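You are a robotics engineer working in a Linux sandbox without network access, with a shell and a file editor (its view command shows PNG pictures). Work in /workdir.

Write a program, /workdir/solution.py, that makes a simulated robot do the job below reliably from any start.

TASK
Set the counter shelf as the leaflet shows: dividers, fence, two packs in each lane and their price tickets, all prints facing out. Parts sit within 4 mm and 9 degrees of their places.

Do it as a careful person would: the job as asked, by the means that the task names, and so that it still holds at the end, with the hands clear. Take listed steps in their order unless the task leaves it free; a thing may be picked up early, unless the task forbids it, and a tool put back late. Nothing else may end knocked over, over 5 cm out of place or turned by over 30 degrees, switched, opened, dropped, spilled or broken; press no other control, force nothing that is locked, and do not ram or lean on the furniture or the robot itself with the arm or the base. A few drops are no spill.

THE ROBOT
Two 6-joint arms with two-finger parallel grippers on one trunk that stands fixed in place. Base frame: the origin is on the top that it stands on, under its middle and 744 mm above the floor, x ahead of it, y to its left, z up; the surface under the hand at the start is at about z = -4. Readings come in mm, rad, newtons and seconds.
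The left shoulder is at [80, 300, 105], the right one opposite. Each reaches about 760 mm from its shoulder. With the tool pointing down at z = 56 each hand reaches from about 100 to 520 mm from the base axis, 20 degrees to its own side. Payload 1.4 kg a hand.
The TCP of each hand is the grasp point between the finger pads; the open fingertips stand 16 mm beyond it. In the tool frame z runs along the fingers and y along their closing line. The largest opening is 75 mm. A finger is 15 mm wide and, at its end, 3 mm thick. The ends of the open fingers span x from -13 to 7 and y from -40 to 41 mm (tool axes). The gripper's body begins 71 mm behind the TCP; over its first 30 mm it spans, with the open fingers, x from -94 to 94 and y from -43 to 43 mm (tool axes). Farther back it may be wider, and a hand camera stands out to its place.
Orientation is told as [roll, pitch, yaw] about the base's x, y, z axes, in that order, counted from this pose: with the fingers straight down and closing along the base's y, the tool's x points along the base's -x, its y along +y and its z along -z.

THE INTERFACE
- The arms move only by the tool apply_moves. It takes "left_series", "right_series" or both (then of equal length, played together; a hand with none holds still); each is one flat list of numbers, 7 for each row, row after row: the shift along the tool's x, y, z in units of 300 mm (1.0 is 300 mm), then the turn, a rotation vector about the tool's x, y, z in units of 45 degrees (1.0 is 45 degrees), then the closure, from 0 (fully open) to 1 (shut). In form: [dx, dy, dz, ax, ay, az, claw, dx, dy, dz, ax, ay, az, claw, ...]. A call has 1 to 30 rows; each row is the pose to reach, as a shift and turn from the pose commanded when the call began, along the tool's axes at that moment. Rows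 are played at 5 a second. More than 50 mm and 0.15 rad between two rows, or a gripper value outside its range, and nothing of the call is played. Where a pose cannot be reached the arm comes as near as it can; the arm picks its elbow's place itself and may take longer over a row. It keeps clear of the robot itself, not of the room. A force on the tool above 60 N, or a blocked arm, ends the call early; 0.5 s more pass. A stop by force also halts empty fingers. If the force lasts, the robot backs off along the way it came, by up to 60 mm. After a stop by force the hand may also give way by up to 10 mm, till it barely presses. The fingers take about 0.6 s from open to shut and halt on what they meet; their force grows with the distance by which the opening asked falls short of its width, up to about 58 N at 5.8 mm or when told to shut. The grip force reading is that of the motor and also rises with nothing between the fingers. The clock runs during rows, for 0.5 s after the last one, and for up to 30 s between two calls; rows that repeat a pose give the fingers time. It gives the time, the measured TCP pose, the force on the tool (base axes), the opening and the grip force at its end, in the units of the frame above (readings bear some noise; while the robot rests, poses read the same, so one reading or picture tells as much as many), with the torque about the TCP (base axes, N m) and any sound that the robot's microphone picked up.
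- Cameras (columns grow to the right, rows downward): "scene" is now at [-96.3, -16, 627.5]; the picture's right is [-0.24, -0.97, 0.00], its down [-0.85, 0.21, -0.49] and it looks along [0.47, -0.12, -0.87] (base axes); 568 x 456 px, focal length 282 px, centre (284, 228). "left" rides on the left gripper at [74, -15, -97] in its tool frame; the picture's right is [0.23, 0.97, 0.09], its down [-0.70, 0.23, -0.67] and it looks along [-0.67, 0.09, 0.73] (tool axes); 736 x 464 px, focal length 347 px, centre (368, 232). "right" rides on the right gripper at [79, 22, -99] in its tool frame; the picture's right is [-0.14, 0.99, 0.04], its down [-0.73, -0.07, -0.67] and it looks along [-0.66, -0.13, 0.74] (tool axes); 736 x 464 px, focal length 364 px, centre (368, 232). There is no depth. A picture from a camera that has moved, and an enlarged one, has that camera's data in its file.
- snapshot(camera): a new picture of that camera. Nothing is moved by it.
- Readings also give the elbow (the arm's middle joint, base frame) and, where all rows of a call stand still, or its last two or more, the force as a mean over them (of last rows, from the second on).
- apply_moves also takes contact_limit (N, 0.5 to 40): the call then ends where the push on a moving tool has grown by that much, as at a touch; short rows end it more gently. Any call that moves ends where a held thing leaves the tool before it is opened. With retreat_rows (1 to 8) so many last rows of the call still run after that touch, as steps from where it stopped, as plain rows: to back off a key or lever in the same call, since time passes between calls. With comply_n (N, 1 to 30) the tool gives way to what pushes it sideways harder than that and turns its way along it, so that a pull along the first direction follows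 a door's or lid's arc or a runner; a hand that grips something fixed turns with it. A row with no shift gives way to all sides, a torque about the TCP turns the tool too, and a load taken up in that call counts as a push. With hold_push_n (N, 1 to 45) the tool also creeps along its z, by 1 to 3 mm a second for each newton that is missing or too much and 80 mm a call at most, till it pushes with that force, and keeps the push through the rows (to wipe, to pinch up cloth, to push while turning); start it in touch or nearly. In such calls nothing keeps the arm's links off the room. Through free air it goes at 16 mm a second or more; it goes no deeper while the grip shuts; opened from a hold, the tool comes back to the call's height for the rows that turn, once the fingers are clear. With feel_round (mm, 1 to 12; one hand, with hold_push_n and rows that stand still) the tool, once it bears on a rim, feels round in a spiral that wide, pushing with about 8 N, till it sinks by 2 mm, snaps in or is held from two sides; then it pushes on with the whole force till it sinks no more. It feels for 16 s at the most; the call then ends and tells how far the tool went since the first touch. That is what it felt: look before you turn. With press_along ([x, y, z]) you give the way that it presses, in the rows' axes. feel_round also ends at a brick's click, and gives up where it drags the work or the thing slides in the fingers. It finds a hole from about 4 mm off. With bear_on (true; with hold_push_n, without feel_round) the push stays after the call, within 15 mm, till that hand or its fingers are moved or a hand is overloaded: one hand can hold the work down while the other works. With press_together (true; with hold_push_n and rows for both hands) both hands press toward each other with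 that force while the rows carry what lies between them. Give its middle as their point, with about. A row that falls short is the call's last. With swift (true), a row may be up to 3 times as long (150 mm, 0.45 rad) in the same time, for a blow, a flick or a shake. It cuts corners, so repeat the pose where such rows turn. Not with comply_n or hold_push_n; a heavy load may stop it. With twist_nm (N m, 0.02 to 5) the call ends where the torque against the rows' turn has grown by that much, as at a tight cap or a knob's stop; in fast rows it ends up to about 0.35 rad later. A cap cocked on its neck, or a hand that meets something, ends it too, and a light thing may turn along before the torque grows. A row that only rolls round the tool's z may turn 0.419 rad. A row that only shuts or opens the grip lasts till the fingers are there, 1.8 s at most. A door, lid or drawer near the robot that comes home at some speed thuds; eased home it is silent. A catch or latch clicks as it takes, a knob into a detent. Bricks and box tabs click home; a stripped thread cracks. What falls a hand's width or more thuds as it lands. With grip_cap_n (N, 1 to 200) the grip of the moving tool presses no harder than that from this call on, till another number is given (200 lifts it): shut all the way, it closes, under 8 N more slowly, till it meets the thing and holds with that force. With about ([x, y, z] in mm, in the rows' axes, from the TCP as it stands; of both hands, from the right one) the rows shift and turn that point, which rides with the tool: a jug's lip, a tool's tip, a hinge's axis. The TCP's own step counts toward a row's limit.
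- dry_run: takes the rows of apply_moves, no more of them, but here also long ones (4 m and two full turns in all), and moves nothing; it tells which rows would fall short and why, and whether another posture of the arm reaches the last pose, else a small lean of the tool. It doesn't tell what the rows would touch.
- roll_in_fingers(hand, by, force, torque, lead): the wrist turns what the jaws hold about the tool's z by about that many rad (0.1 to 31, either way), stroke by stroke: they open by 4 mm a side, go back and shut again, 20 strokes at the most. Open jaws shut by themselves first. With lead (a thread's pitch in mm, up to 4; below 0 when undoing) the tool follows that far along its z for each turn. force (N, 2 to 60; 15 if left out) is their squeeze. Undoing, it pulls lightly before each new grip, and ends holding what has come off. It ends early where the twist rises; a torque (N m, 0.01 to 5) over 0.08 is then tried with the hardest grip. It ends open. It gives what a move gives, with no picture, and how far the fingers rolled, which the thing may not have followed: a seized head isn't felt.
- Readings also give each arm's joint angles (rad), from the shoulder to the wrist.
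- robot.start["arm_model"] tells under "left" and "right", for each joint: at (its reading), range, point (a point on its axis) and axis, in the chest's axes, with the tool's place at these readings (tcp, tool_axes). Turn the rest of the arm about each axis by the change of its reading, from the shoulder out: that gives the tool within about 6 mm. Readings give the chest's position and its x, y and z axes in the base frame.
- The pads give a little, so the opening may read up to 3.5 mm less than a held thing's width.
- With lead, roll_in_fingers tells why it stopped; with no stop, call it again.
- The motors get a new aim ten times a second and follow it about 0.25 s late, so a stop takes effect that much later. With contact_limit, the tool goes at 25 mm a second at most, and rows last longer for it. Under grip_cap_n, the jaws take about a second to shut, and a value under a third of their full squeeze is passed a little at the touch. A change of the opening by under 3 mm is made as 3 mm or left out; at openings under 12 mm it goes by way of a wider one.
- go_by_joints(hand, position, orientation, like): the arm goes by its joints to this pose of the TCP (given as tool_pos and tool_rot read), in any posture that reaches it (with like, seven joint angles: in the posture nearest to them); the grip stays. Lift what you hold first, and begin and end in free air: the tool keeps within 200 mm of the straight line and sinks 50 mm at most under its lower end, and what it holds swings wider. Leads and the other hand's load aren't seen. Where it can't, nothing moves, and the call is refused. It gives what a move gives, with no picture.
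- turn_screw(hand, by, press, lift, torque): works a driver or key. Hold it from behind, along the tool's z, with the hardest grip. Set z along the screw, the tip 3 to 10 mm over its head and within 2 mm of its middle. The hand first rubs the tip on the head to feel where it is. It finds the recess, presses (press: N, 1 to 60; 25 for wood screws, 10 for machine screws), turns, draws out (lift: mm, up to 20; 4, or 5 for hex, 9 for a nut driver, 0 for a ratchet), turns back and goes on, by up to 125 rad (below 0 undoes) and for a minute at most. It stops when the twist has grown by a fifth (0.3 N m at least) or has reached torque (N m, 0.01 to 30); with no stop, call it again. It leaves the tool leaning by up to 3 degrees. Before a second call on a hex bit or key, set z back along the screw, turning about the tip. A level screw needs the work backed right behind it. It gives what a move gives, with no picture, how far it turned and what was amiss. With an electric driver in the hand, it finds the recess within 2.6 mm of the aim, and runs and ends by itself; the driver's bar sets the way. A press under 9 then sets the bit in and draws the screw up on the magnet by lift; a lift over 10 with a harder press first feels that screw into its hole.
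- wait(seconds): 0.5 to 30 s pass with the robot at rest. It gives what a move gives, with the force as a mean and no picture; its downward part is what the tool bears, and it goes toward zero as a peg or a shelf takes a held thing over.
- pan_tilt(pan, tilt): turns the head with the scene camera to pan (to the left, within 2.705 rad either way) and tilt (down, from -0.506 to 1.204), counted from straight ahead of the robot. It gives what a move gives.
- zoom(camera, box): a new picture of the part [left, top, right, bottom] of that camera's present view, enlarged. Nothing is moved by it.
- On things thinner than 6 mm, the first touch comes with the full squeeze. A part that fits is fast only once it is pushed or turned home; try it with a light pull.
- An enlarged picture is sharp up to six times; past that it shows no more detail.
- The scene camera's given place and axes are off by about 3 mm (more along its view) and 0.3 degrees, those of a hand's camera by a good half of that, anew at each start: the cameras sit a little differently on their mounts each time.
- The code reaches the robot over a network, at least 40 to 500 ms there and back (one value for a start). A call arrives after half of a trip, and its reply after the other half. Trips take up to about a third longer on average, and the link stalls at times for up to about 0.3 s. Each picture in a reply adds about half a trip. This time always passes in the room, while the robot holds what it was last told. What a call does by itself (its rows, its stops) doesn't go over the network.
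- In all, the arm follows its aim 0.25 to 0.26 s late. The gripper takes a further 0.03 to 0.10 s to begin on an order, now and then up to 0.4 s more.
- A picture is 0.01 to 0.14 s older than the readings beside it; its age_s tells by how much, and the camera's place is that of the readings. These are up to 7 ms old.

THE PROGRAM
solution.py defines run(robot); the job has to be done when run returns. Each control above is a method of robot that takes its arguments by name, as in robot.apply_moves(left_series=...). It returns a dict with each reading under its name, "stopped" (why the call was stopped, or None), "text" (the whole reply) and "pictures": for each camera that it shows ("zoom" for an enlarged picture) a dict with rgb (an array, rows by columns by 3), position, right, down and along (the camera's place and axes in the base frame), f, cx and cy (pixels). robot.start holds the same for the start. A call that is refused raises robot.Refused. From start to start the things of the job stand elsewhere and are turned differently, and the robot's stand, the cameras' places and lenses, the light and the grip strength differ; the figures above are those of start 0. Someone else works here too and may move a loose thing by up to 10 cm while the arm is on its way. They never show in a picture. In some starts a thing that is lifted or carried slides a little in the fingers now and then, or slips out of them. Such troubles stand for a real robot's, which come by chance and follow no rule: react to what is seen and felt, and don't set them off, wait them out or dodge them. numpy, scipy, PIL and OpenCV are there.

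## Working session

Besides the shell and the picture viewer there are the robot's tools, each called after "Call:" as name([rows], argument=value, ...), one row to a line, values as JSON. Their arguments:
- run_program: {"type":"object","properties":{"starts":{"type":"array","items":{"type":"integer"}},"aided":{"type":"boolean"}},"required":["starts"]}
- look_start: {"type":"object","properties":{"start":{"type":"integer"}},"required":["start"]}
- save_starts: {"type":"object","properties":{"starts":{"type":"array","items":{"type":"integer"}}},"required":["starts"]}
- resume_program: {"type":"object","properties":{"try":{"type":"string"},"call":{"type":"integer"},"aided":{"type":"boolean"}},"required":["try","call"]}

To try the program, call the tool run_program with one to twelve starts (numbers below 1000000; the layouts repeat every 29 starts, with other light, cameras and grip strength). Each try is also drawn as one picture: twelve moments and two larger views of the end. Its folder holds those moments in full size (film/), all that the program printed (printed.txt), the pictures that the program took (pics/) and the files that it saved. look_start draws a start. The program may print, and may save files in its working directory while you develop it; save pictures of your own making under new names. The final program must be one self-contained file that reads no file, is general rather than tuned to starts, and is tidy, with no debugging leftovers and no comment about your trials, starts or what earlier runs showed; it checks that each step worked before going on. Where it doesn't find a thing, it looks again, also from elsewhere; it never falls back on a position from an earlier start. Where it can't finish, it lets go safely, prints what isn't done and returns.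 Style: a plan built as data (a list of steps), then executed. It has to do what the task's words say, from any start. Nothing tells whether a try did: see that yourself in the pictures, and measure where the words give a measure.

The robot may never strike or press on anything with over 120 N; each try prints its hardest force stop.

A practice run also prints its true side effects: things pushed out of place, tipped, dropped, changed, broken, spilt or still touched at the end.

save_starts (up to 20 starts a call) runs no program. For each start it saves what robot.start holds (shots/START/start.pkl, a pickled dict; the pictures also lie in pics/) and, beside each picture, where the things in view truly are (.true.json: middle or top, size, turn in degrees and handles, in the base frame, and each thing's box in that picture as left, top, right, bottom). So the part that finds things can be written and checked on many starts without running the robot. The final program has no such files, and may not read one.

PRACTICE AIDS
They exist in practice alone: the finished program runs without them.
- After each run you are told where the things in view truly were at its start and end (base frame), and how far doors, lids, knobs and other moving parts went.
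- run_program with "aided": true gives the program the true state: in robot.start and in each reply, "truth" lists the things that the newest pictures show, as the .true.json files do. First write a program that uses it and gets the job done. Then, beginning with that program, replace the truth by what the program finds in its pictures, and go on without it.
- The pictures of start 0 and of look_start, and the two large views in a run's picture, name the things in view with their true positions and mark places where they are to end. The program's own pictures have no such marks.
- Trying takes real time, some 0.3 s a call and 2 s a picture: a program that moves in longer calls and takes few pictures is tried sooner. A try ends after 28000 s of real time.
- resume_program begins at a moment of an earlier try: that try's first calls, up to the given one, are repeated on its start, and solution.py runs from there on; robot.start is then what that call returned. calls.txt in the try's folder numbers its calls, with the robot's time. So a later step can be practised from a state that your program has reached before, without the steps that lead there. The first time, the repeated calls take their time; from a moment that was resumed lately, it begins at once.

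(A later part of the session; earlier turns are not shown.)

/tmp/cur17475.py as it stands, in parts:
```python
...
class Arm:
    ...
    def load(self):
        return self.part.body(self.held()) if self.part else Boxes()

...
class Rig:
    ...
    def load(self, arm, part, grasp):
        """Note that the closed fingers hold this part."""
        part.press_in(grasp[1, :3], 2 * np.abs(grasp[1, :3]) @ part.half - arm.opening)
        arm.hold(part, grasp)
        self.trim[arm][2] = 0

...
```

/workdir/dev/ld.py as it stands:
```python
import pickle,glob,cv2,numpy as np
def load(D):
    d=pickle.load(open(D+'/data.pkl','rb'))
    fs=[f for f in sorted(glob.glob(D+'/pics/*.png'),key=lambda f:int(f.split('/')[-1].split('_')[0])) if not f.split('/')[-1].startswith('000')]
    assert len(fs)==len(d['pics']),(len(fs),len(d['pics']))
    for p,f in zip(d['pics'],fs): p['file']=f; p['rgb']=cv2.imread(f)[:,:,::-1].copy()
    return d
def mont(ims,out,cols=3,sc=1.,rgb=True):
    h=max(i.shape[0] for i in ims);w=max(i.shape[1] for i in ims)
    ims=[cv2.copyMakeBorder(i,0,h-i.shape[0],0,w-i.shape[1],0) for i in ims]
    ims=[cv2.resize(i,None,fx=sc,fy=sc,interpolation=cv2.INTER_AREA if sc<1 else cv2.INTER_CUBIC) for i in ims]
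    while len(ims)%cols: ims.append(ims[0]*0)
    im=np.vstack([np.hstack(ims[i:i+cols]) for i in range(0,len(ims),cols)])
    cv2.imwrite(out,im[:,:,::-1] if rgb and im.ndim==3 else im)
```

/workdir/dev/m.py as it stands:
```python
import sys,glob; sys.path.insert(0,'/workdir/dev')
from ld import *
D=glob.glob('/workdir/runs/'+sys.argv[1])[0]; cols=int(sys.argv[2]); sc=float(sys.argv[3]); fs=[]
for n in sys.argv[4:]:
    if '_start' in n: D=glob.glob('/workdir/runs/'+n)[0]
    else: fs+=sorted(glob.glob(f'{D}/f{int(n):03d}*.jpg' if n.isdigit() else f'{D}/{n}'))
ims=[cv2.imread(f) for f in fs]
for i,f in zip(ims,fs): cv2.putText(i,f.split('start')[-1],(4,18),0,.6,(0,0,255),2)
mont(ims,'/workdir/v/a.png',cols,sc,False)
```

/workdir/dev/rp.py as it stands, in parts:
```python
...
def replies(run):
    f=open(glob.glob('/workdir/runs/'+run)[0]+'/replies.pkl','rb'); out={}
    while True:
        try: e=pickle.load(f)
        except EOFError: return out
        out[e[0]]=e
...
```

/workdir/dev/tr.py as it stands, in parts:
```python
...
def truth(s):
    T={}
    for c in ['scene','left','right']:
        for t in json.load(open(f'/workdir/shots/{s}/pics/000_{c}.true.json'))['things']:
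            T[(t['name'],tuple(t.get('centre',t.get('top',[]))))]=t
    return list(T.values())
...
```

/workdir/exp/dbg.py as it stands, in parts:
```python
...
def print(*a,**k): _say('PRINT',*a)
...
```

View /workdir/v/a.png

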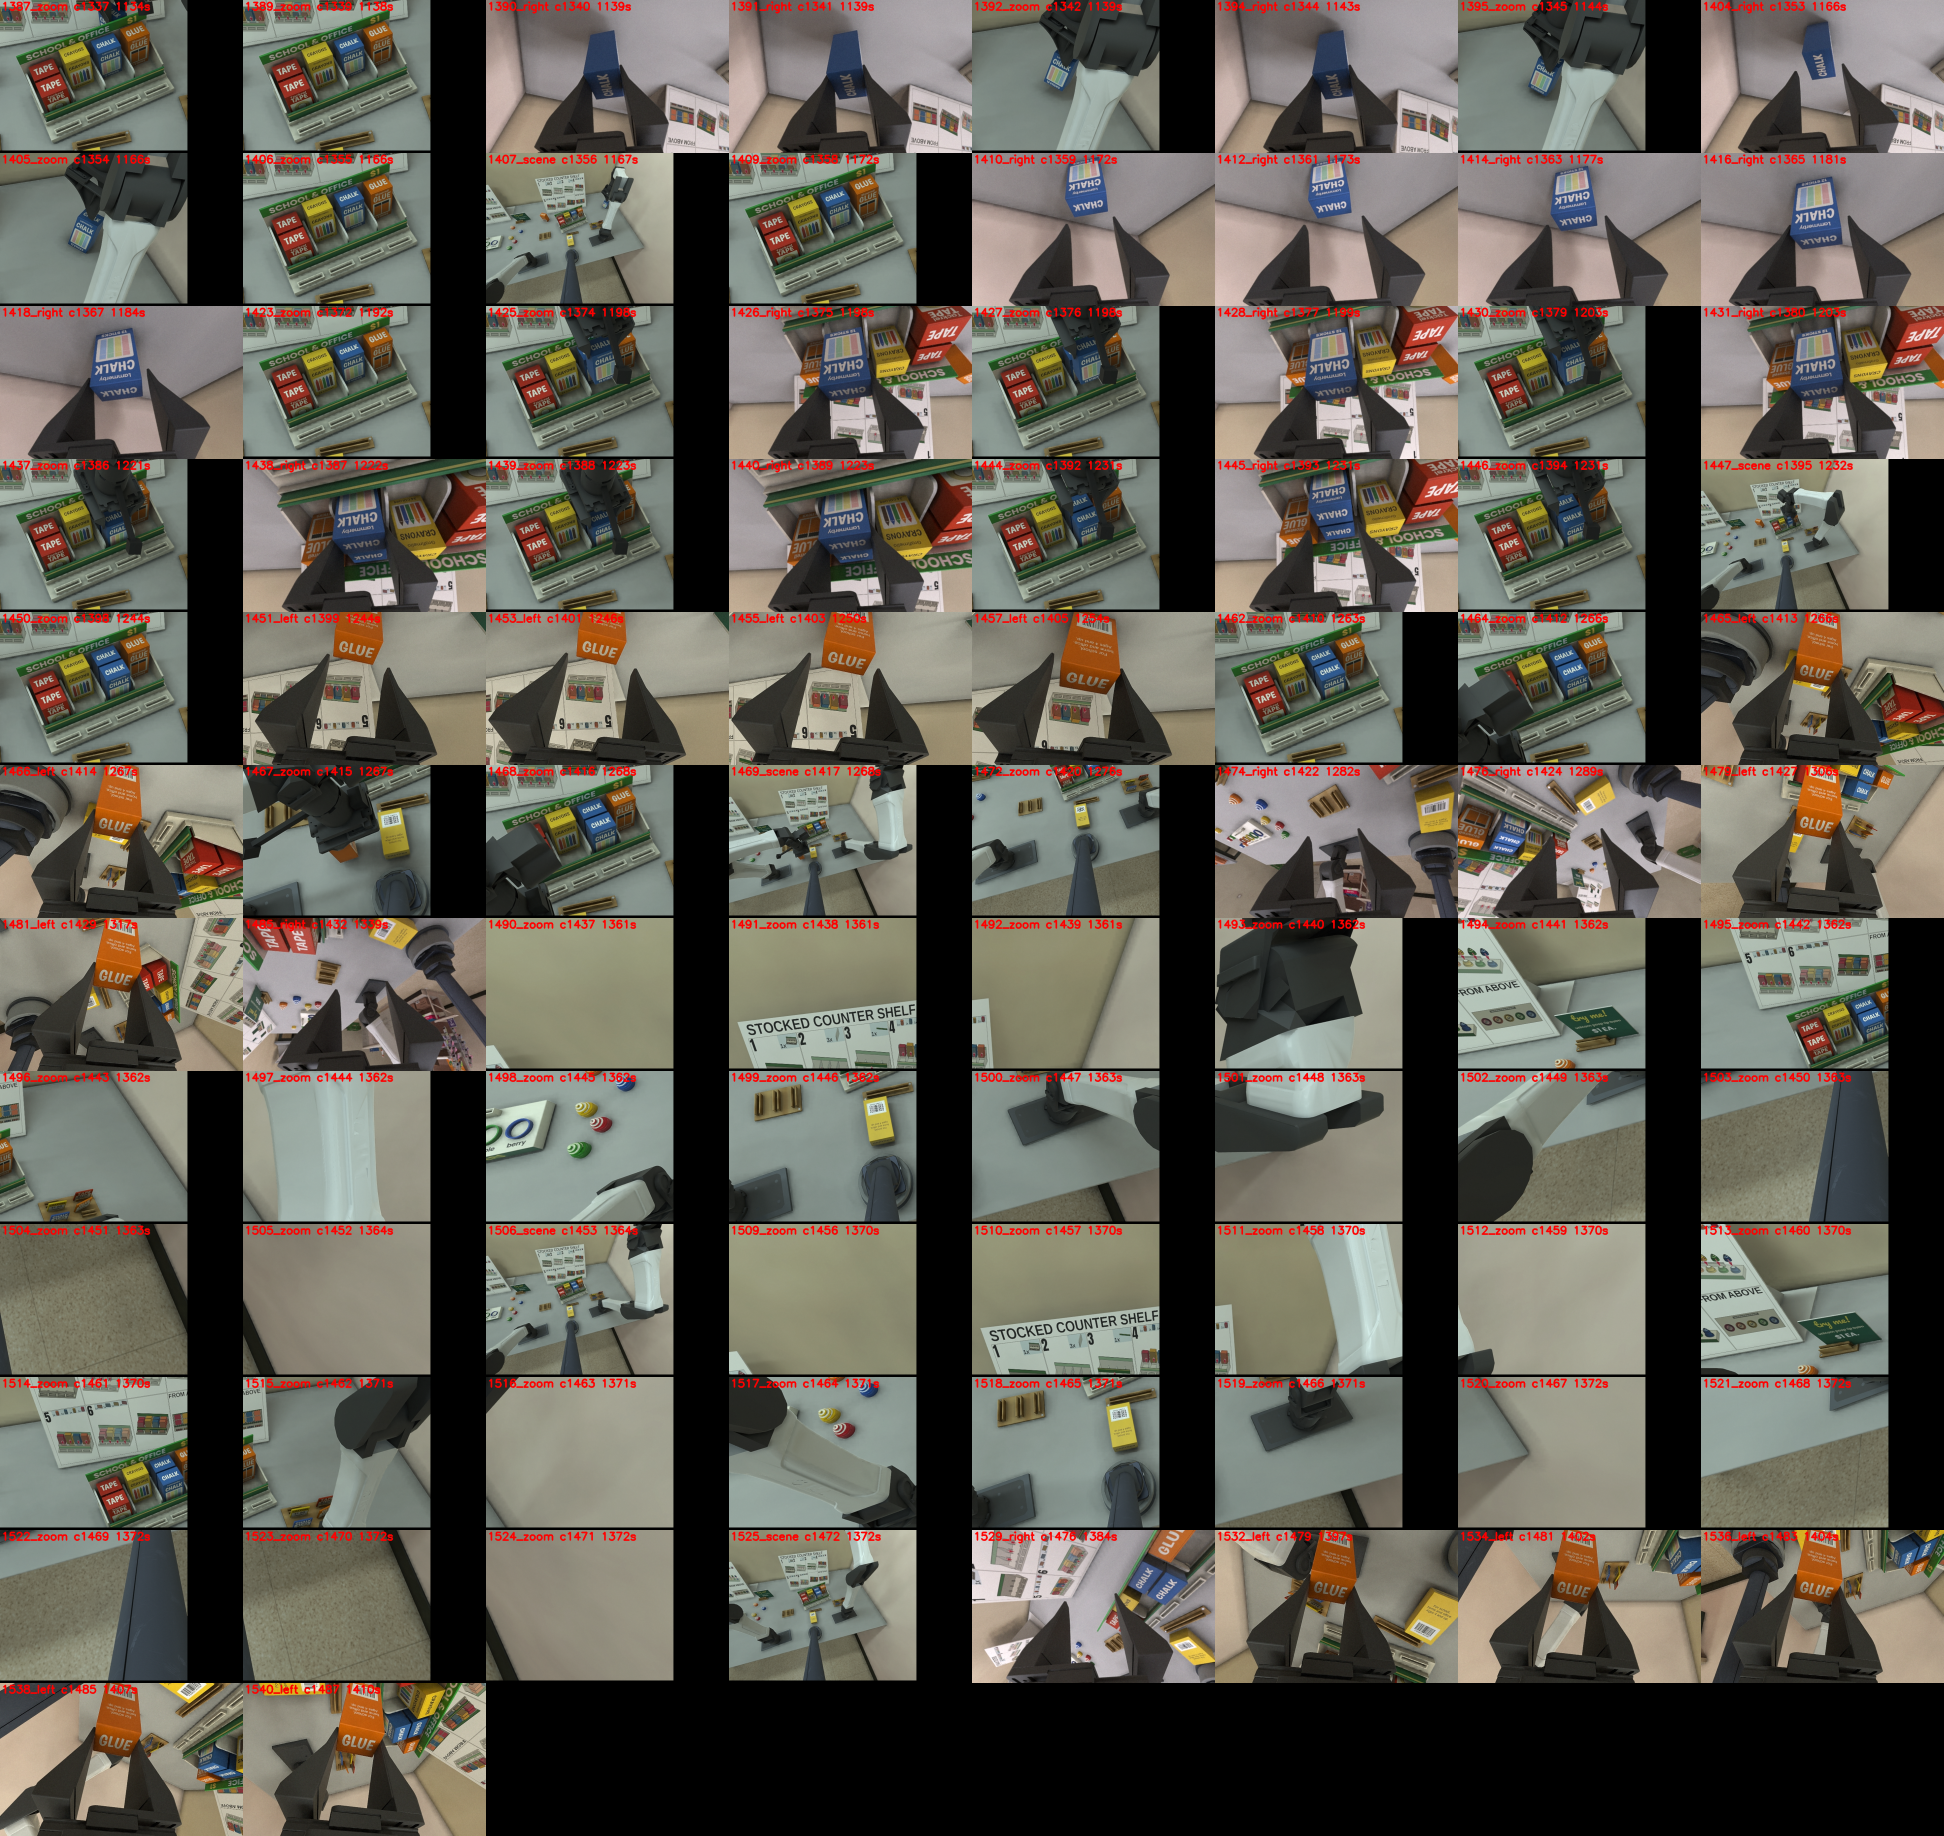

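```bash
cd /workdir; cat dev/grips.py; cat dev/give.py; ls exp; ls runs | sed 's/_start.*//' | uniq -c | tr '\n' ' '
```

```text
import glob,re,sys,json,pickle
import numpy as np
for run in sorted(sum((glob.glob('/workdir/runs/'+a) for a in sys.argv[1:]),[])):
    t=json.loads(open(run+'/truth.txt').readline().split(' ',1)[1]); t=t['things'] if isinstance(t,dict) else t
    size=[x['size'] for x in t if x['name'] in('tape pack','crayon box','chalk box','glue stick pack')][0]
    R={}
    f=open(run+'/replies.pkl','rb')
    while True:
        try: c,n,k,r,p=pickle.load(f)
        except EOFError: break
        if n=='apply_moves':
            h='left' if 'left_series' in k else 'right'; R[c]=(r[h+'_gripper_width'],r[h+'_grasp_force'],'crack' in r['text'].split('heard')[-1] and 'heard' in r['text'],k[h+'_series'][-1],h[0])
    out=[]; col='?'
    for l in open(run+'/log.txt'):
        w=l.split()
        if len(w)>3 and w[2]=='MOVE': col=w[3][0] if w[4]=='pack' else None; 
        if '  open 0 ' in l and col and float(w[4])>20:
            c=int(w[1][1:]); o=float(w[4]); W=size[0] if o>42 else size[1]
            held=[]
            for k in sorted(R):
                if k>=c:
                    if R[k][3]<1 or R[k][0]<20: break
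                    held.append(R[k])
            out.append(f"{col}{'W' if o>42 else 'n'}{R[c][4]} {W-o:.1f}/{float(w[5]):.0f}>{W-min(x[0] for x in held):.1f}/{np.mean([x[1] for x in held]):.0f}"+'!'*any(x[2] for x in held))
    print(run[14:],size[:2],' '.join(out))
import glob,re,collections,sys
import numpy as np
R=[]
for run in sorted(sum((glob.glob('/workdir/runs/'+a) for a in sys.argv[1:]),[])):
    L=open(run+'/log.txt').read().splitlines(); col=None; est=0
    for l in L:
        w=l.split()
        if len(w)>4 and w[2]=='open': est=max(est,float(w[3])-18)
    o=e=None; rel=False
    for l in L:
        w=l.split()
        if len(w)>4 and w[2]=='MOVE': col=w[3] if w[4]=='pack' and "'shelf'" in l else None; o=e=None; rel=False
        m=re.search(r'ERR \[(.*?)\]',l)
        if col and len(w)>4:
            if w[2]=='open' and float(w[3])==0: o=float(w[4])
            elif w[2]=='hold' and m: e=list(map(float,m[1].split()))
            elif w[2]=='open' and o and e: rel=True
            elif rel and w[2]=='refit' and m:
                s=re.search(r'\[([^\[]*?)\] ERR',l); rel=False
                if o>43: R.append((est-o,*e,*map(float,m[1].split()),float(re.search(r' s(\d\.\d+)/',l)[1])))
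R=np.array(R)
for a,b in zip([-2,0,.5,1,1.5,2.5],[0,.5,1,1.5,2.5,9]):
    s=R[(R[:,0]>=a)&(R[:,0]<b)]
    if len(s): print(a,b,len(s),'held mean',s[:,1:4].mean(0).round(1),'sd',s[:,1:4].std(0).round(1),'| after',s[:,4:7].mean(0).round(1),s[:,4:7].std(0).round(1),'support',s[:,7].mean().round(2))
base.py
dbg.py
e1.py
e2.py
e20.py
e21.py
e3.py
e30.py
e31.py
e32.py
e33.py
e34.py
e35.py
e4.py
e5.py
e6.py
      1 002       1 004       1 006       1 007       2 008       2 009      12 010       1 011       1 012      10 013       1 014      10 015      10 016       1 017       1 018       1 019       1 020       4 021       2 022       2 023       3 024      12 025       4 026       1 027       1 028       1 029       1 030       4 031      12 032      12 033       8 034       2 035       8 036      12 037       4 038       4 039       4 040       6 041      12 042      12 043      12 044      12 045 
```

```bash
cd /workdir && python dev/m.py 045_start110 3 0.8 pics/1457_left.png pics/1465_left.png pics/1479_left.png; sed -n '1403,1414p' runs/045_start110/calls.txt
```

```text
1403 1249.9 s snapshot
1404 1253.8 s apply_moves
1405 1253.9 s snapshot
1406 1256.1 s apply_moves
1407 1258.1 s apply_moves
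1408 1261.7 s apply_moves
1409 1262.7 s apply_moves
1410 1262.8 s zoom
1411 1266.2 s apply_moves
1412 1266.3 s zoom
1413 1266.5 s snapshot
1414 1266.9 s snapshot
```

View /workdir/v/a.png

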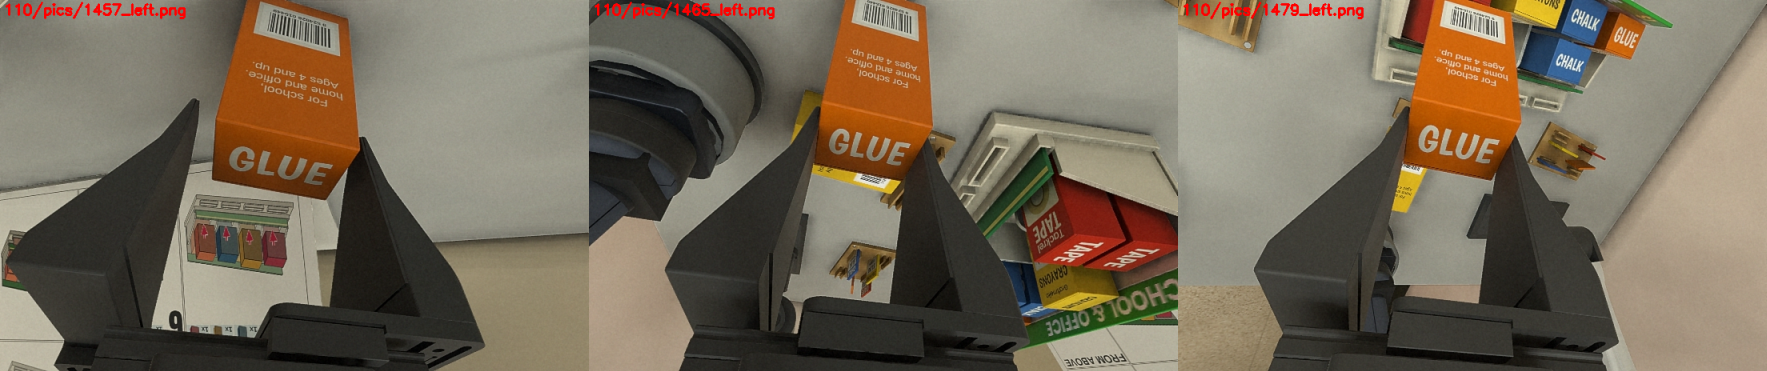

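```bash
cd /workdir && cat > dev/grips2.py <<'E'
import glob,re,sys,json,pickle
import numpy as np
for run in sorted(sum((glob.glob('/workdir/runs/'+a) for a in sys.argv[1:]),[])):
    try: t=json.loads(open(run+'/truth.txt').readline().split(' ',1)[1]); f=open(run+'/replies.pkl','rb')
    except Exception: continue
    t=t['things'] if isinstance(t,dict) else t
    size=[x['size'] for x in t if x['name'] in('tape pack','crayon box','chalk box','glue stick pack')][0]
    R={}
    while True:
        try: c,n,k,r,p=pickle.load(f)
        except EOFError: break
        if n=='apply_moves':
            h='left' if 'left_series' in k else 'right'; R[c]=(r[h+'_gripper_width'],r[h+'_grasp_force'],'crack' in r['text'].split('heard')[-1] and 'heard' in r['text'],k[h+'_series'][-1],h[0])
    out=[]; col='?'
    for l in open(run+'/log.txt'):
        w=l.split()
        if len(w)>3 and w[2]=='MOVE': col=w[3][0] if w[4]=='pack' else None; 
        if '  open 0 ' in l and col in('r','o') and float(w[4])>20:
            c=int(w[1][1:]); o=float(w[4]); W=size[0] if o>size[1]+2 else size[1]
            held=[]
            for k in sorted(R):
                if k>=c:
                    if R[k][3]<1 or R[k][0]<20: break
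                    held.append(R[k])
            out.append(f"{col}{'W' if W==size[0] else 'n'} {W-o:.1f}>{W-min(x[0] for x in held):.1f}"+'!'*any(x[2] for x in held))
    print(run[14:].replace('_start',' '),' '.join(out))
E
python dev/grips2.py '037*' '041*' '042*' '043*' '044*'; head -c 1500 exp/e35.py; for i in 30 31 32 33 34; do echo; head -c 300 exp/e$i.py; done
```

```text
037 31 rW 1.3>1.3 oW 1.1>1.1 rW 1.1>1.1 rW 1.1>1.1 on 1.2>1.2 oW 1.1>1.1
037 32 rW 1.6>1.6 oW 1.4>1.4 oW 2.3>2.3 oW 2.3>2.3 oW 2.1>2.1 oW 2.1>2.1 oW 2.7>2.7 oW 3.3>3.3 rn 4.7>4.7! rW 4.0>5.5! on 1.6>1.6 oW 1.4>1.4 rW 5.7>5.9 rW 6.9>6.9
037 38 rW 0.6>0.6 oW 0.6>0.6 rW 0.9>0.9 oW 0.6>0.6
037 39 rW 1.0>1.0 on 0.4>0.4 oW 1.0>1.0 rW 1.0>1.0 oW 1.0>1.0 oW 1.0>1.0
037 45 rW 0.6>0.6 oW 0.5>0.5 rW 0.5>0.5 oW 0.5>0.5 oW 0.5>0.5
037 49 rW 2.9>2.9 oW 1.7>1.7 rW 2.9>2.9 oW 2.9>2.9
037 50 rn 0.8>0.8 rW 1.4>1.4 oW 1.2>1.2 rW 1.4>1.4 rW 1.2>1.2 oW 1.2>1.2 oW 1.4>1.4
037 51 rn 0.8>0.8 rW 1.7>1.7 on 0.6>0.8 oW 1.9>1.9 oW 1.7>1.7 oW 1.6>1.6 rn 0.8>0.8 rW 1.7>1.7 oW 1.6>1.6
037 52 rW 3.0>3.0 oW 4.9>4.9! oW 5.6>5.6 rW 3.4>3.4 rW 4.1>4.1 oW 6.0>6.0 oW 6.8>6.8 oW 6.4>6.4 rW 4.5>4.5! oW 7.2>7.2 oW 7.2>7.2 oW 2.2>2.2 oW 2.6>2.6 oW 7.2>7.2 oW 7.2>7.2
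037 54 rW 1.0>1.0 on 0.5>0.6 oW 1.2>1.2 rn 0.6>0.6 rW 1.4>1.4 on 0.6>0.6 oW 1.2>1.2
037 55 rW 1.1>1.1 on 0.5>0.5 oW 1.1>1.1 rW 1.1>1.1 oW 1.1>1.1
037 56 rW 1.7>1.7 oW 1.4>1.4 rW 1.4>1.4 oW 1.4>1.4
041 32 
041 49 
041 52 
041 61 
041 78 
041 81 
042 32 rW 1.6>1.6 oW 1.6>1.6 rn 1.4>1.4 rW 1.8>1.9 on 2.6>2.6 oW 1.8>1.8
042 49 rW 2.1>2.1 oW 1.7>1.7 rW 2.1>2.1 oW 1.7>1.7
042 51 rn 3.5>3.5! rW 1.2>1.2 on 0.3>0.5 oW 1.6>1.6 on 0.5>0.5 rn 0.6>0.6 rW 1.6>1.6 oW 2.5>2.5 oW 1.4>1.4 oW 1.6>1.7
042 52 rW 2.2>2.2 oW 0.7>0.7 rW 1.8>1.8 oW 1.5>1.5 oW 1.1>1.1
042 57 rn 1.4>1.4 rW 1.0>1.0 oW 1.7>1.7 rn 1.4>1.4 rW 1.0>1.0 oW 1.0>1.0
042 58 rn 1.4>1.4 rW 1.6>1.6 oW 1.6>1.6 rn 1.1>1.1 rW 1.3>1.3 oW 2.0>2.0
042 59 rW 1.0>1.0 oW 0.7>0.7 rW 1.2>1.2 on 0.4>0.4 oW 1.2>1.2
042 60 rW 0.7>0.7 oW 0.7>0.7 rW 0.7>0.7 rW 0.4>0.4 on 0.7>0.7 oW 0.7>0.7
042 61 rW 1.5>1.5 oW 1.8>1.8 rn 2.8>2.8 rW 2.1>2.1 on 1.6>1.6 oW 1.5>1.5
042 62 rW 1.1>1.1 oW 0.8>0.8 rW 0.8>0.8 on 1.1>1.1 oW 1.1>1.1
042 63 rW 1.2>1.2 rW 1.2>1.2 oW 1.5>1.5 rW 1.2>1.2 oW 0.8>0.8 oW 0.8>0.8
042 64 rW 2.1>2.1 oW 1.9>1.9 rW 2.1>2.1 oW 1.5>1.5
043 51 rn 1.1>1.1 rW 1.7>1.7 on 0.5>0.5 oW 1.7>1.7 rn 0.8>0.8 rW 1.7>1.7 oW 1.6>1.6 oW 1.6>1.6
043 57 rn 2.1>2.1 rW 1.0>1.0 oW 1.0>1.0 rn 1.0>1.0 rW 1.0>1.0 on 0.3>0.3 oW 1.3>1.3
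043 62 rW 0.8>0.8 oW 1.1>1.1 rW 1.4>1.4 on 0.8>0.8 oW 1.1>1.1
043 65 rn 0.2>0.2 rW 0.2>0.2 oW 0.6>0.6 rW 0.4>0.4 rW 0.6>0.6 on 0.0>0.0 oW 0.6>0.6
043 66 rW 2.0>2.0 rW 2.2>2.2 oW 1.4>1.4 rn 1.8>1.8 rW 2.4>2.4 oW 2.8>2.8
043 67 rW 0.9>0.9 oW 1.3>1.3 rW 1.3>1.3 oW 1.7>1.7
043 68 rW 0.8>0.8 on -0.1>-0.1 oW 0.7>0.7 rW 0.8>0.8 oW 0.7>0.7 oW 0.7>0.7
043 69 rW 1.0>1.0 on 0.3>0.3 oW 1.0>1.0 rn 0.0>0.1 rW 0.7>0.7 oW 1.0>1.0
043 70 rW 0.5>0.5 rW 1.0>1.0 oW 0.9>0.9 rn 1.0>1.0 rW 0.9>0.9 oW 0.9>0.9 oW 1.5>1.5
043 71 rW 0.8>0.8 oW 1.0>1.0 rW 0.6>0.6 oW 0.6>0.6
043 72 rW 0.8>0.8 oW 0.8>0.8 rn 0.3>0.3 rW 0.8>0.8 oW 0.8>0.8
043 87 rn 1.8>1.8 rW 1.2>1.2 oW 1.2>1.2 rW 1.6>1.6 rW 1.4>1.4 oW 1.9>1.9
044 33 rW 0.9>0.9 oW 0.8>0.8 rW 0.9>0.9 on 0.9>0.9 oW 1.0>1.0
044 57 rn 0.6>0.6 rW 1.0>1.0 oW 1.0>1.0 rn 1.4>1.4 rW 1.0>1.0 on 0.3>0.3 oW 1.3>1.3
044 62 rW 1.1>1.1 oW 0.8>0.8 rW 1.1>1.1 on 0.8>0.8 oW 1.1>1.1
044 73 rW 0.3>0.3 oW 0.7>0.7 rn 0.4>0.4 rW 0.7>23.5 rW 0.7>0.7 oW 0.3>0.3
044 74 rW 0.0>0.1 oW 0.0>0.0 rW 0.0>0.0 on 0.1>0.1 oW 0.0>0.1
044 75 rW 0.7>0.7 oW 0.7>0.7 rn 1.0>1.0 rW 0.3>0.3 oW 0.7>0.7
044 76 rW 1.2>1.2 rW 0.8>0.8 oW 0.8>0.8 rn 0.8>0.8 rW 1.2>1.2 oW 1.6>1.6
044 77 rW 1.0>1.0 on 0.5>0.7 oW 1.0>1.0 rW 1.0>1.0 oW 0.8>0.8
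044 79 rn 0.5>0.5 rW 1.2>1.2 oW 1.2>1.2 rW 1.2>1.2 rW 1.2>1.2 oW 0.8>0.8 oW 0.8>0.8
044 80 rn 2.2>2.2 rW 2.6>2.6 on 1.8>1.8 oW 2.6>2.6 rn 0.6>0.6 rW 2.6>2.6 oW 2.2>2.2 oW 2.2>2.2
044 82 rW 0.3>0.3 oW 0.3>0.3 rW 0.3>0.3 oW 0.3>0.3
044 86 rn -0.2>-0.2 rW 0.0>0.0 oW 0.0>0.0 rn -0.2>-0.2 rW 0.0>0.0 on -0.5>-0.5 oW 0.0>0.0

def _act(w,arm,openings,cap,tag=None):
    rows=[x for o in openings for x in (0,0,0,0,0,0,float(1-min(max(o,0),75)/75))]
    t=D.t; r=w.rig.read(w.rig.robot.apply_moves(**{arm.hand+'_series':rows},grip_cap_n=cap)); w.rig.closure[arm]=rows[-1]
    if r['stopped']: w.rig.aim[arm]=arm.q; w.rig.adrift.add(arm)
    crack='heard: crack' in r['text']; D.crack|=crack
    return f"{arm.opening}/{arm.grip_force}"+'!'*crack+'S'*bool(r['stopped'])+(f"({D.t-t:.1f})" if tag else '')
WAYS={
 'E6':lambda W:[([W-1.2]*3,6)],
 'E7':lambda W:[([W-1.8]*3,7.5)],
 'C10':lambda W:[([W-1.2]*3,10)],
 'C20':lambda W:[([W-1.2]*3,20)],
 'D':lambda W:[(list(np.linspace(W+5,W-1.2,20))+[W-1.2],200)],
 'B8':lambda W:[([0]*3,8.2)],
 'B10':lambda W:[([0]*3,10)],
 'B12':lambda W:[([0]*3,12)],
 'A':lambda W:[([0]*3,14)],
}
def close_on_part(w):
    arm,W=w.move.arm,w.move.grip.width; D.crack=False
    order=D.orders[D.k%len(D.orders)]; D.k+=1
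    for name in order:
        out=[]
        for k in range(D.reps):
            s=[_act(w,arm,o,cap,k==0) for o,cap in WAYS[name](W)]
            o,cap=WAYS[name](W)[-1]
            if k==0: s.append(_act(w,arm,o[-1:]*5,cap))
            out.append('>'.join(s)); _act(w,arm,[W+(8,15,11)[k%3]]*2,max(cap,14))
            if D.crack: break
        _say('TRY',w.move.part,round(W,1),name,' '.join(out))
        if D.crack: break
    raise Setback('test')
Worker.close_on_part=close_on_part
def _run(robot):
    w=Worker(robot); world=w.world; D.k=int(w.rig.pictures['scene']['rgb

def _V(v): return (dict(rgb=cv2.imencode('.png',v.rgb)[1],f=v.f,cx=v.centre[0]+.5,cy=v.centre[1]+.5),v.at,(v.blockers.centres,v.blockers.axes,v.blockers.halves),v.white)
def _run(robot):
    w=Worker(robot); W=w.world; rig=w.rig; rnd=np.random.default_rng(int(robot.start['pictures']['scene']['rgb']

# deliberate drops inside the real flow
_bp=build_plan
def build_plan(lanes): return [s for s in _bp(lanes) if s.stage in D.stages][:D.count]
_leave=Worker.leave; D.dropped=[]; D.rnd=None
def leave(w,m):
    if D.rnd is None: D.rnd=np.random.default_rng(int(w.rig.pictures['scene']['rgb'].sum())%999

_bp=build_plan
def build_plan(lanes): p=_bp(lanes); return [p[i] for i in D.only]


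def _act(w,arm,openings,cap,tag=None):
    rows=[x for o in openings for x in (0,0,0,0,0,0,float(1-min(max(o,0),75)/75))]
    t=D.t; r=w.rig.read(w.rig.robot.apply_moves(**{arm.hand+'_series':rows},grip_cap_n=cap)); w.rig.closure[arm]=rows[-1]
    if r['stopped']: w.rig.aim[arm]=arm.q; w.rig.adrift

import os
def close_on_part(w):
    arm,W=w.move.arm,w.move.grip.width; D.crack=False
    if not hasattr(D,'j'): D.j=os.urandom(1)[0]
    play,cap,rows=D.ways[D.j%len(D.ways)]; D.j+=1; out=[]
    for k in range(D.reps):
        _act(w,arm,[W+play]*2,D.rel or cap)
        out.append(_act(w,arm,rows(
```

```bash
cd /workdir && tail -c 900 exp/e35.py; tail -3 runs/041_start32/solution.py | cut -c1-300; for r in runs/041_start32 runs/041_start52 runs/041_start81; do echo $r; grep TRY $r/log.txt | sed -E 's/^ *[0-9]+ c[0-9]+ TRY //; s/ pack//' | cut -c1-150; done
```

```text
if p.kind=='pack' and p.colour in D.colours]:
        if D.calls>520: break
        try:
            takes=ways_to_take(world,w.rig.arms,part)
            move=best_move(world,[Move(room.arm,part,grip,site,site,cost+grip.cost+(grip.width<43)) for cost,room,grip,site in takes])
            if move: w.take(move)
        except Setback as s: _say('PRINT',s); w.back_off()
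    D.truth=[]

import os
def close_on_part(w):
    arm,W=w.move.arm,w.move.grip.width; D.crack=False
    if not hasattr(D,'j'): D.j=os.urandom(1)[0]
    play,cap,rows=D.ways[D.j%len(D.ways)]; D.j+=1; out=[]
    for k in range(D.reps):
        _act(w,arm,[W+play]*2,D.rel or cap)
        out.append(_act(w,arm,rows(W,play),cap,k==0))
        if D.crack: break
    _act(w,arm,[W+12]*2,14)
    _say('TRY',w.move.part,round(W,1),play,cap,len(rows(W,play)),' '.join(out))
    raise Setback('test')
Worker.close_on_part=close_on_part
    raise Setback('test')
Worker.close_on_part=close_on_part
D.reps=10; D.rel=0; D.colours=('red','orange'); S=lambda W,p:[0]*3; D.ways=[(2.5,8.2,S),(18,8.2,S),(7,8.0,S),(7,8.2,lambda W,p:list(np.linspace(W+p,0,16)[1:])),(7,10,S)]
runs/041_start32
red 53.1 7 8.2 15 51.7/7.2(3.8) 51.5/7.5 50.7/8.0 50.9/5.9 50.4/8.0 50.2/8.1 49.8/8.2 49.6/8.6 50.0/6.7 49.6/8.4
orange 38.7 7 10 3 37.8/10.2(2.0) 38.2/6.9 37.2/11.2 37.6/6.9 37.0/11.0 37.0/11.2 37.0/11.2 37.0/10.7 37.0/11.9 37.0/10.8
orange 53.1 2.5 8.2 3 52.6/9.1(1.4) 52.2/9.7 52.1/9.9 52.1/9.2 52.1/8.3 52.1/8.9 52.1/8.1 52.1/9.3 52.1/9.1 52.1/8.6
runs/041_start52
red 51.3 7 8.0 3 50.9/5.9(2.0) 50.5/7.7 50.9/6.7 50.2/8.7 50.2/7.1 50.2/6.2 50.2/6.2 49.8/7.7 50.2/7.2 50.2/6.4
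orange 51.3 7 8.2 15 50.5/7.4(4.2) 50.5/6.5 50.5/6.3 50.5/6.5 50.5/5.8 50.5/6.4 50.2/7.5 49.8/7.5 49.8/6.2 49.8/6.0
red 37.4 7 10 3 36.5/7.5(2.0) 36.5/6.8 36.5/5.9 33.8/9.2!
orange 51.3 2.5 8.2 3 50.9/6.8(1.5) 50.2/9.9 50.2/9.7 50.2/9.3 50.2/9.4 50.2/9.8 50.2/10.0 50.2/9.7 50.2/9.8 50.2/10.3
runs/041_start81
red 51.2 2.5 8.2 3 51.5/7.5(1.4) 51.1/12.6 51.5/8.0 51.5/7.3 51.1/11.9 51.5/7.3 51.5/9.3 51.5/7.4 51.1/10.9 51.5/7.4
orange 51.2 18 8.2 3 51.5/8.0(3.0) 51.1/12.5 51.5/8.0 51.1/12.2 51.5/8.4 51.1/12.3 51.5/7.6 51.5/6.4 51.1/12.1 51.5/7.2
red 37.3 7 8.0 3 37.8/7.1(1.8) 37.5/10.3 37.5/11.4 37.5/12.1 37.5/11.1 37.5/11.8 37.5/11.7 37.5/11.5 37.5/7.7 37.5/10.6
orange 51.2 7 8.2 15 51.5/7.9(3.8) 51.5/10.5 51.1/10.7 51.1/10.4 51.5/7.9 51.5/7.7 51.1/10.6 51.1/11.3 51.1/11.5 51.5/8.3
```

```bash
cd /workdir && for r in runs/038_* runs/039_* runs/040_*; do echo $r; grep TRY $r/log.txt | sed -E 's/^ *[0-9]+ c[0-9]+ TRY //; s/ pack//' | grep -E "^(red|orange)" | cut -c1-130 | head -7; done; sed -n '/^WAYS/,/^}/p' runs/038_*52/solution.py runs/039_*52/solution.py
```

```text
runs/038_start32
runs/038_start49
runs/038_start51
runs/038_start52
runs/039_start32
runs/039_start49
runs/039_start51
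runs/039_start52
runs/040_start32
red 53.1 C10 53.0/4.6(2.4)>53.0/5.1 51.5/0.1!S
orange 38.7 B10 38.6/6.2(2.6)>38.6/6.2 37.8/10.2 37.8/9.4
orange 38.7 B8 37.6/10.6(2.0)>37.6/10.8 37.6/10.3 37.6/9.7
orange 38.7 E6 37.8/0.2!S(1.7)>37.8/0.1
orange 53.1 E6 52.1/2.7S(2.4)>52.1/3.0S 51.9/0.2!
runs/040_start49
red 51.8 B10 50.3/7.4(2.6)>50.3/6.8 49.9/8.4 49.9/7.7
red 51.8 B8 49.5/8.7(2.2)>49.5/9.0 49.5/8.5 49.5/8.4
red 51.8 E6 50.7/2.1(1.5)>50.7/1.8 50.7/0.5 50.7/0.1
red 51.8 C20 51.5/0.0(1.6)>51.5/0.0 51.5/0.1 51.1/0.0
red 51.8 B12 49.5/7.9(2.0)>49.5/7.7 49.5/7.7 48.4/9.3
red 51.8 A 48.0/9.9(2.2)>48.0/9.2 48.0/9.9 46.8/10.4!
orange 37.8 E6 36.7/0.1!S(2.4)>36.7/0.0
runs/040_start51
red 49.5 B10 48.3/10.6(2.7)>48.3/10.0 48.1/11.4 48.3/9.7
red 49.5 B8 48.6/6.7(2.1)>48.6/7.2 48.8/5.3 48.4/8.7
red 49.5 E6 48.0/0.1!S(2.3)>48.0/0.1
orange 49.5 E6 47.9/0.1!S(2.3)>47.9/0.0
red 49.5 B8 48.3/11.2(2.9)>48.3/11.3 48.3/11.0 48.3/9.8
red 49.5 B10 48.6/6.9(2.0)>48.6/7.1 48.3/10.7 48.1/11.2
red 49.5 C10 48.6/6.9(2.3)>48.6/7.4 48.1/0.1!S
runs/040_start52
red 51.3 E6 50.2/8.6S(2.9)>50.2/8.8 50.5/4.0 50.2/7.7
red 51.3 E7 50.2/6.9(2.0)>50.2/6.5 50.2/5.7 49.8/8.4
red 51.3 C10 50.5/3.9(1.9)>50.5/3.9 49.8/8.8 51.7/0.0
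red 51.3 B8 49.4/8.8(2.4)>49.4/9.1 49.0/9.0 49.4/7.1
red 51.3 B10 48.6/10.1(2.4)>48.6/9.3 49.0/6.3 49.0/6.3
red 51.3 B12 48.6/9.1(2.2)>48.6/8.9 46.7/9.6!
orange 51.3 B8 50.5/7.2(2.9)>50.5/6.9 49.4/7.6 49.8/5.3
```

```bash
cd /workdir && for r in runs/038_start52 runs/039_start52; do sed -n '/^def _act/,$p;/^def close_on_part(w/,$p' $r/solution.py | uniq | head -32 | cut -c1-200; done;  for r in runs/038_start52 runs/038_start32 runs/039_start52 runs/039_start32; do echo $r; grep -vE "locate|refit|glide|open|watch|survey|PRINT|left \[|right \[" $r/log.txt | sed -E 's/^ *[0-9]+ c[0-9]+ //' | cut -c1-260 | head -9; done
```

```text
runs/038_start52
MOVE divider ('left', 'shelf', 0.9, [249.0, 156.0], [322.0, -36.0], 'z', [0.57, 0.0, -0.82], 'y', [0.0, 1.0, 0.0])
MOVE divider ('left', 'shelf', 0.9, [249.0, 156.0], [322.0, -36.0], 'z', [0.57, 0.0, -0.82], 'y', [0.0, 1.0, 0.0])
  shelf l True #11 s0.87/213 [-0.2 -0.4 -0.1 -0.  -0.  -0. ]
  part [True, True] [-0.1  0.   0.1  0.  -0.   0. ]
  hold divider [-1.   0.  -0.5  0.  -0.   0. ] foot [-24.5   6.8  44.5   0.3   0.6   0.2] ERR [ 0.8 -0.4  0.9] t1 F [-0.2, 2.0, 0.6]
  shelf l True #12 s0.48/162 [-0.   0.5  0.5  0.   0.   0. ]
  part [True, True] [-0.2  0.   0.1  0.  -0.   0. ]
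  hold divider [-1.1  0.  -0.5  0.  -0.   0. ] foot [-1.6 -1.1 33.1  0.1  0.2 -0.1] ERR [-0.1  0.6  0.2] t0 F [-0.8, 1.2, 0.6]
  shelf l True #13 s0.68/156 [ 0.3 -0.2  0.1  0.  -0.  -0. ]
runs/038_start32
MOVE divider ('right', 'shelf', 0.7, [217.0, -47.0], [320.0, -206.0], 'z', [-0.57, 0.0, -0.82], 'y', [0.0, -1.0, 0.0])
MOVE divider ('right', 'shelf', 0.7, [217.0, -47.0], [320.0, -206.0], 'z', [-0.57, 0.0, -0.82], 'y', [0.0, -1.0, 0.0])
  shelf r True #11 s0.84/271 [ 0.1 -0.2 -0.5  0.   0.   0. ]
  part [True, None] [ 0.   0.1  0.2 -0.  -0.   0. ]
  hold divider [-0.6  0.1 -0.  -0.  -0.   0. ] foot [11.1 -2.1 51.9 -0.2  0.8 -0.2] ERR [ 0.1 -2.1  0.4] t1 F [-0.2, 2.1, 2.9]
  shelf r True #12 s0.79/249 [0.3 0.2 0.4 0.  0.  0. ]
  part [True, None] [ 0.   0.1  0.2 -0.  -0.1  0. ]
  hold divider [-0.6  0.1  0.  -0.  -0.   0. ] foot [ 1.   0.7 35.7  0.2 -0.2  0.1] ERR [ 0.3 -1.9  1. ] t1 F [-1.5, 0.0, -0.5]
  shelf r True #13 s0.66/301 [ 0.2 -0.1  0.   0.   0.   0. ]
runs/039_start52
MOVE red pack ('right', 'shelf', 1.6, [231.0, -473.0], [340.0, 0.0], 'z', [0.0, 0.47, -0.88], 'y', [-1.0, 0.0, 0.0])
MOVE red pack ('right', 'shelf', 1.6, [231.0, -473.0], [340.0, 0.0], 'z', [0.0, 0.47, -0.88], 'y', [-1.0, 0.0, 0.0])
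  squeeze red pack 51.3 50.9 6.5
  shelf r True #21 s0.87/152 [-0.  -0.2 -0.4 -0.   0.   0. ]
  part [True, True] [-0.8 -0.2  2.1  0.1 -0.6 -0.1]
  hold pack [-0.8 -0.2  2.3  0.1 -0.7 -0.1] foot [ 17.5 -14.2  65.    1.2  -0.    0. ] ERR [ 0.6  1.9 -1.3] t1 F [0.7, 2.2, 1.1]
  shelf r None #22 s0.87/112 [ 0.1 -0.1  0.2 -0.  -0.   0. ]
  part [True, True] [-0.8 -0.2  2.   0.1 -0.6 -0.1]
  hold pack [-0.8 -0.2  2.2  0.1 -0.7 -0.1] foot [ 0.3 -0.8 52.3 -0.1  0.   0.1] ERR [ 0.6  2.1 -1.1] t0 F [-1.4, -1.2, -2.7]
runs/039_start32
MOVE red pack ('left', 'shelf', 2.7, [202.0, 45.0], [348.0, -175.0], 'z', [0.0, 0.66, -0.75], 'y', [-1.0, 0.0, 0.0])
  squeeze red pack 53.1 52.4 8.7
  shelf l None #38 s0.87/81 [ 0.   0.2 -0.   0.   0.  -0. ]
  part [True, True] [-0.3 -0.1  0.2  0.   0.4 -0. ]
  hold pack [-0.6 -0.1 -0.1  0.   0.5 -0. ] foot [ 18.6 -17.   75.2   2.9  -4.6   0.1] ERR [0.6 0.8 0.4] t6 F [-0.8, 0.6, -0.9]
  shelf l None #39 s0.68/65 [ 0.  -0.   0.1 -0.  -0.  -0. ]
  part [True, True] [-0.4 -0.2  0.3  0.1  0.5  0. ]
  hold pack [-0.6 -0.2  0.   0.1  0.6  0. ] foot [-0.1 -0.6 53.6  1.8 -2.2 -0.3] ERR [ 1.3 -0.2  0.7] t3 F [2.0, -4.7, 1.5]
  shelf l None #40 s0.50/72 [-0.  -0.  -0.2  0.  -0.  -0. ]
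```

```bash
cd /workdir && for r in 037_start52 038_start52 039_start52; do grep -n -E "^GRIP_FORCE|^SQUEEZE|^FEEL" runs/$r/solution.py; sed -n '/    def squeeze/,/^    def [a-z_]*(self[,)]/p' runs/$r/solution.py | head -22; done; python dev/grips.py '038*' '039*' | cut -c1-400; grep -h -E "crack" runs/03[89]*/log.txt | wc -l; python - <<'E'
import pickle
f=open('/workdir/runs/044_start80/replies.pkl','rb')
n=0
while n<1:
    c,name,k,r,p=pickle.load(f)
    if k.get('grip_cap_n')==8.2 and list(k.values())[0][-1]==1: print(r['text']); n+=1
E
```

```text
2141:GRIP_FORCE = {"pack": 14, "divider": 35, "fence": 45, "ticket": 30}
2148:GRIP_FORCE = {"pack": 6, "yellow pack": 9, "blue pack": 11, "divider": 35, "fence": 45, "ticket": 30}
2156:GRIP_FORCE = {"pack": 9.5, "divider": 35, "fence": 45, "ticket": 30}
    def squeeze(self, arm, width, force):
        """Close on a carton of about this width.

        Fingers that seek a force by themselves overshoot and dent it. So the opening is set, each time by way of a
        wider one, till the force is about right.
        """
        opening = width - 1
        for _ in range(8):
            self.open_to(arm, opening + 4.5)
            self.open_to(arm, opening)
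            if 0.65 * force < arm.grip_force < 1.5 * force:
                break
            opening -= np.clip((force - arm.grip_force) / 8, -1, 1)

    def body(self):
038_start32 [54.0, 40.0] rWl 1.4/8>1.4/8 bWr 0.0/10>0.0/10 oWr 7.1/6>7.1/5 yWr 0.6/7>0.6/7
038_start49 [52.0, 38.0] rWr 1.7/8>1.7/8 bWr 0.5/13>0.5/12 oWr 7.1/6>7.1/6 yWl 0.9/8>0.9/8
038_start51 [50.0, 36.0] rnl 0.1/4>0.1/4 rWl 5.1/6>5.1/6 bWl 0.6/14>0.6/13 onl 3.0/6>3.0/6 oWl 4.9/7>4.9/7 oWl 4.9/7>4.9/7 yWl 1.2/12>1.2/12
038_start52 [52.0, 38.0] rnr -3.0/6>-3.0/6 rWl 2.2/7>2.2/7 bnr 0.0/12>0.0/12 bWr -0.1/12>-0.1/12 oWr 2.2/7>13.6/4! oWl 1.1/7>1.1/7 oWr 1.5/10>1.5/10 yWr 1.1/12>1.1/12
039_start32 [54.0, 40.0] 
039_start49 [52.0, 38.0] 
039_start51 [50.0, 36.0] 
039_start52 [52.0, 38.0] 
17
time: 500.6
left_tool_pos: [235.2, 485.3, 67.1]
left_tool_rot: [-0.039, 0.047, -0.362]
left_force: [0.0, 0.1, 0.1]
left_mean force: [-0.1, 0.05, 0.4]
left_wrist_torque: [-0.04, 0.02, 0.02]
left_gripper_width: 33.8
left_grasp_force: 6.8
left_joint angles: [-0.653, 0.093, 0.0, 1.97, 1.134, 1.59, -1.012]
left_elbow: [95.2, 327.1, 368.2]
right_tool_pos: [276.7, -299.8, 675.5]
right_tool_rot: [-3.138, -0.708, 3.138]
right_force: [-0.3, 0.3, -0.2]
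right_mean force: [0.07, 0.67, -0.57]
right_wrist_torque: [-0.04, 0.07, -0.01]
right_gripper_width: 75.0
right_grasp_force: 0.0
right_joint angles: [0.002, -0.599, 0.0, 1.503, -0.195, 1.571, -0.005]
right_elbow: [-69.0, -299.9, 323.0]
left joints allow a turn about the tool's z of: [1.047, -3.316]
chest position: [-0.1, -0.1, 105.1]
chest axes: [[1.0, 0.0, 0.0], [0.0, 1.0, 0.0], [0.0, 0.0, 1.0]]
head pan, tilt: [0.169, 1.016]
```

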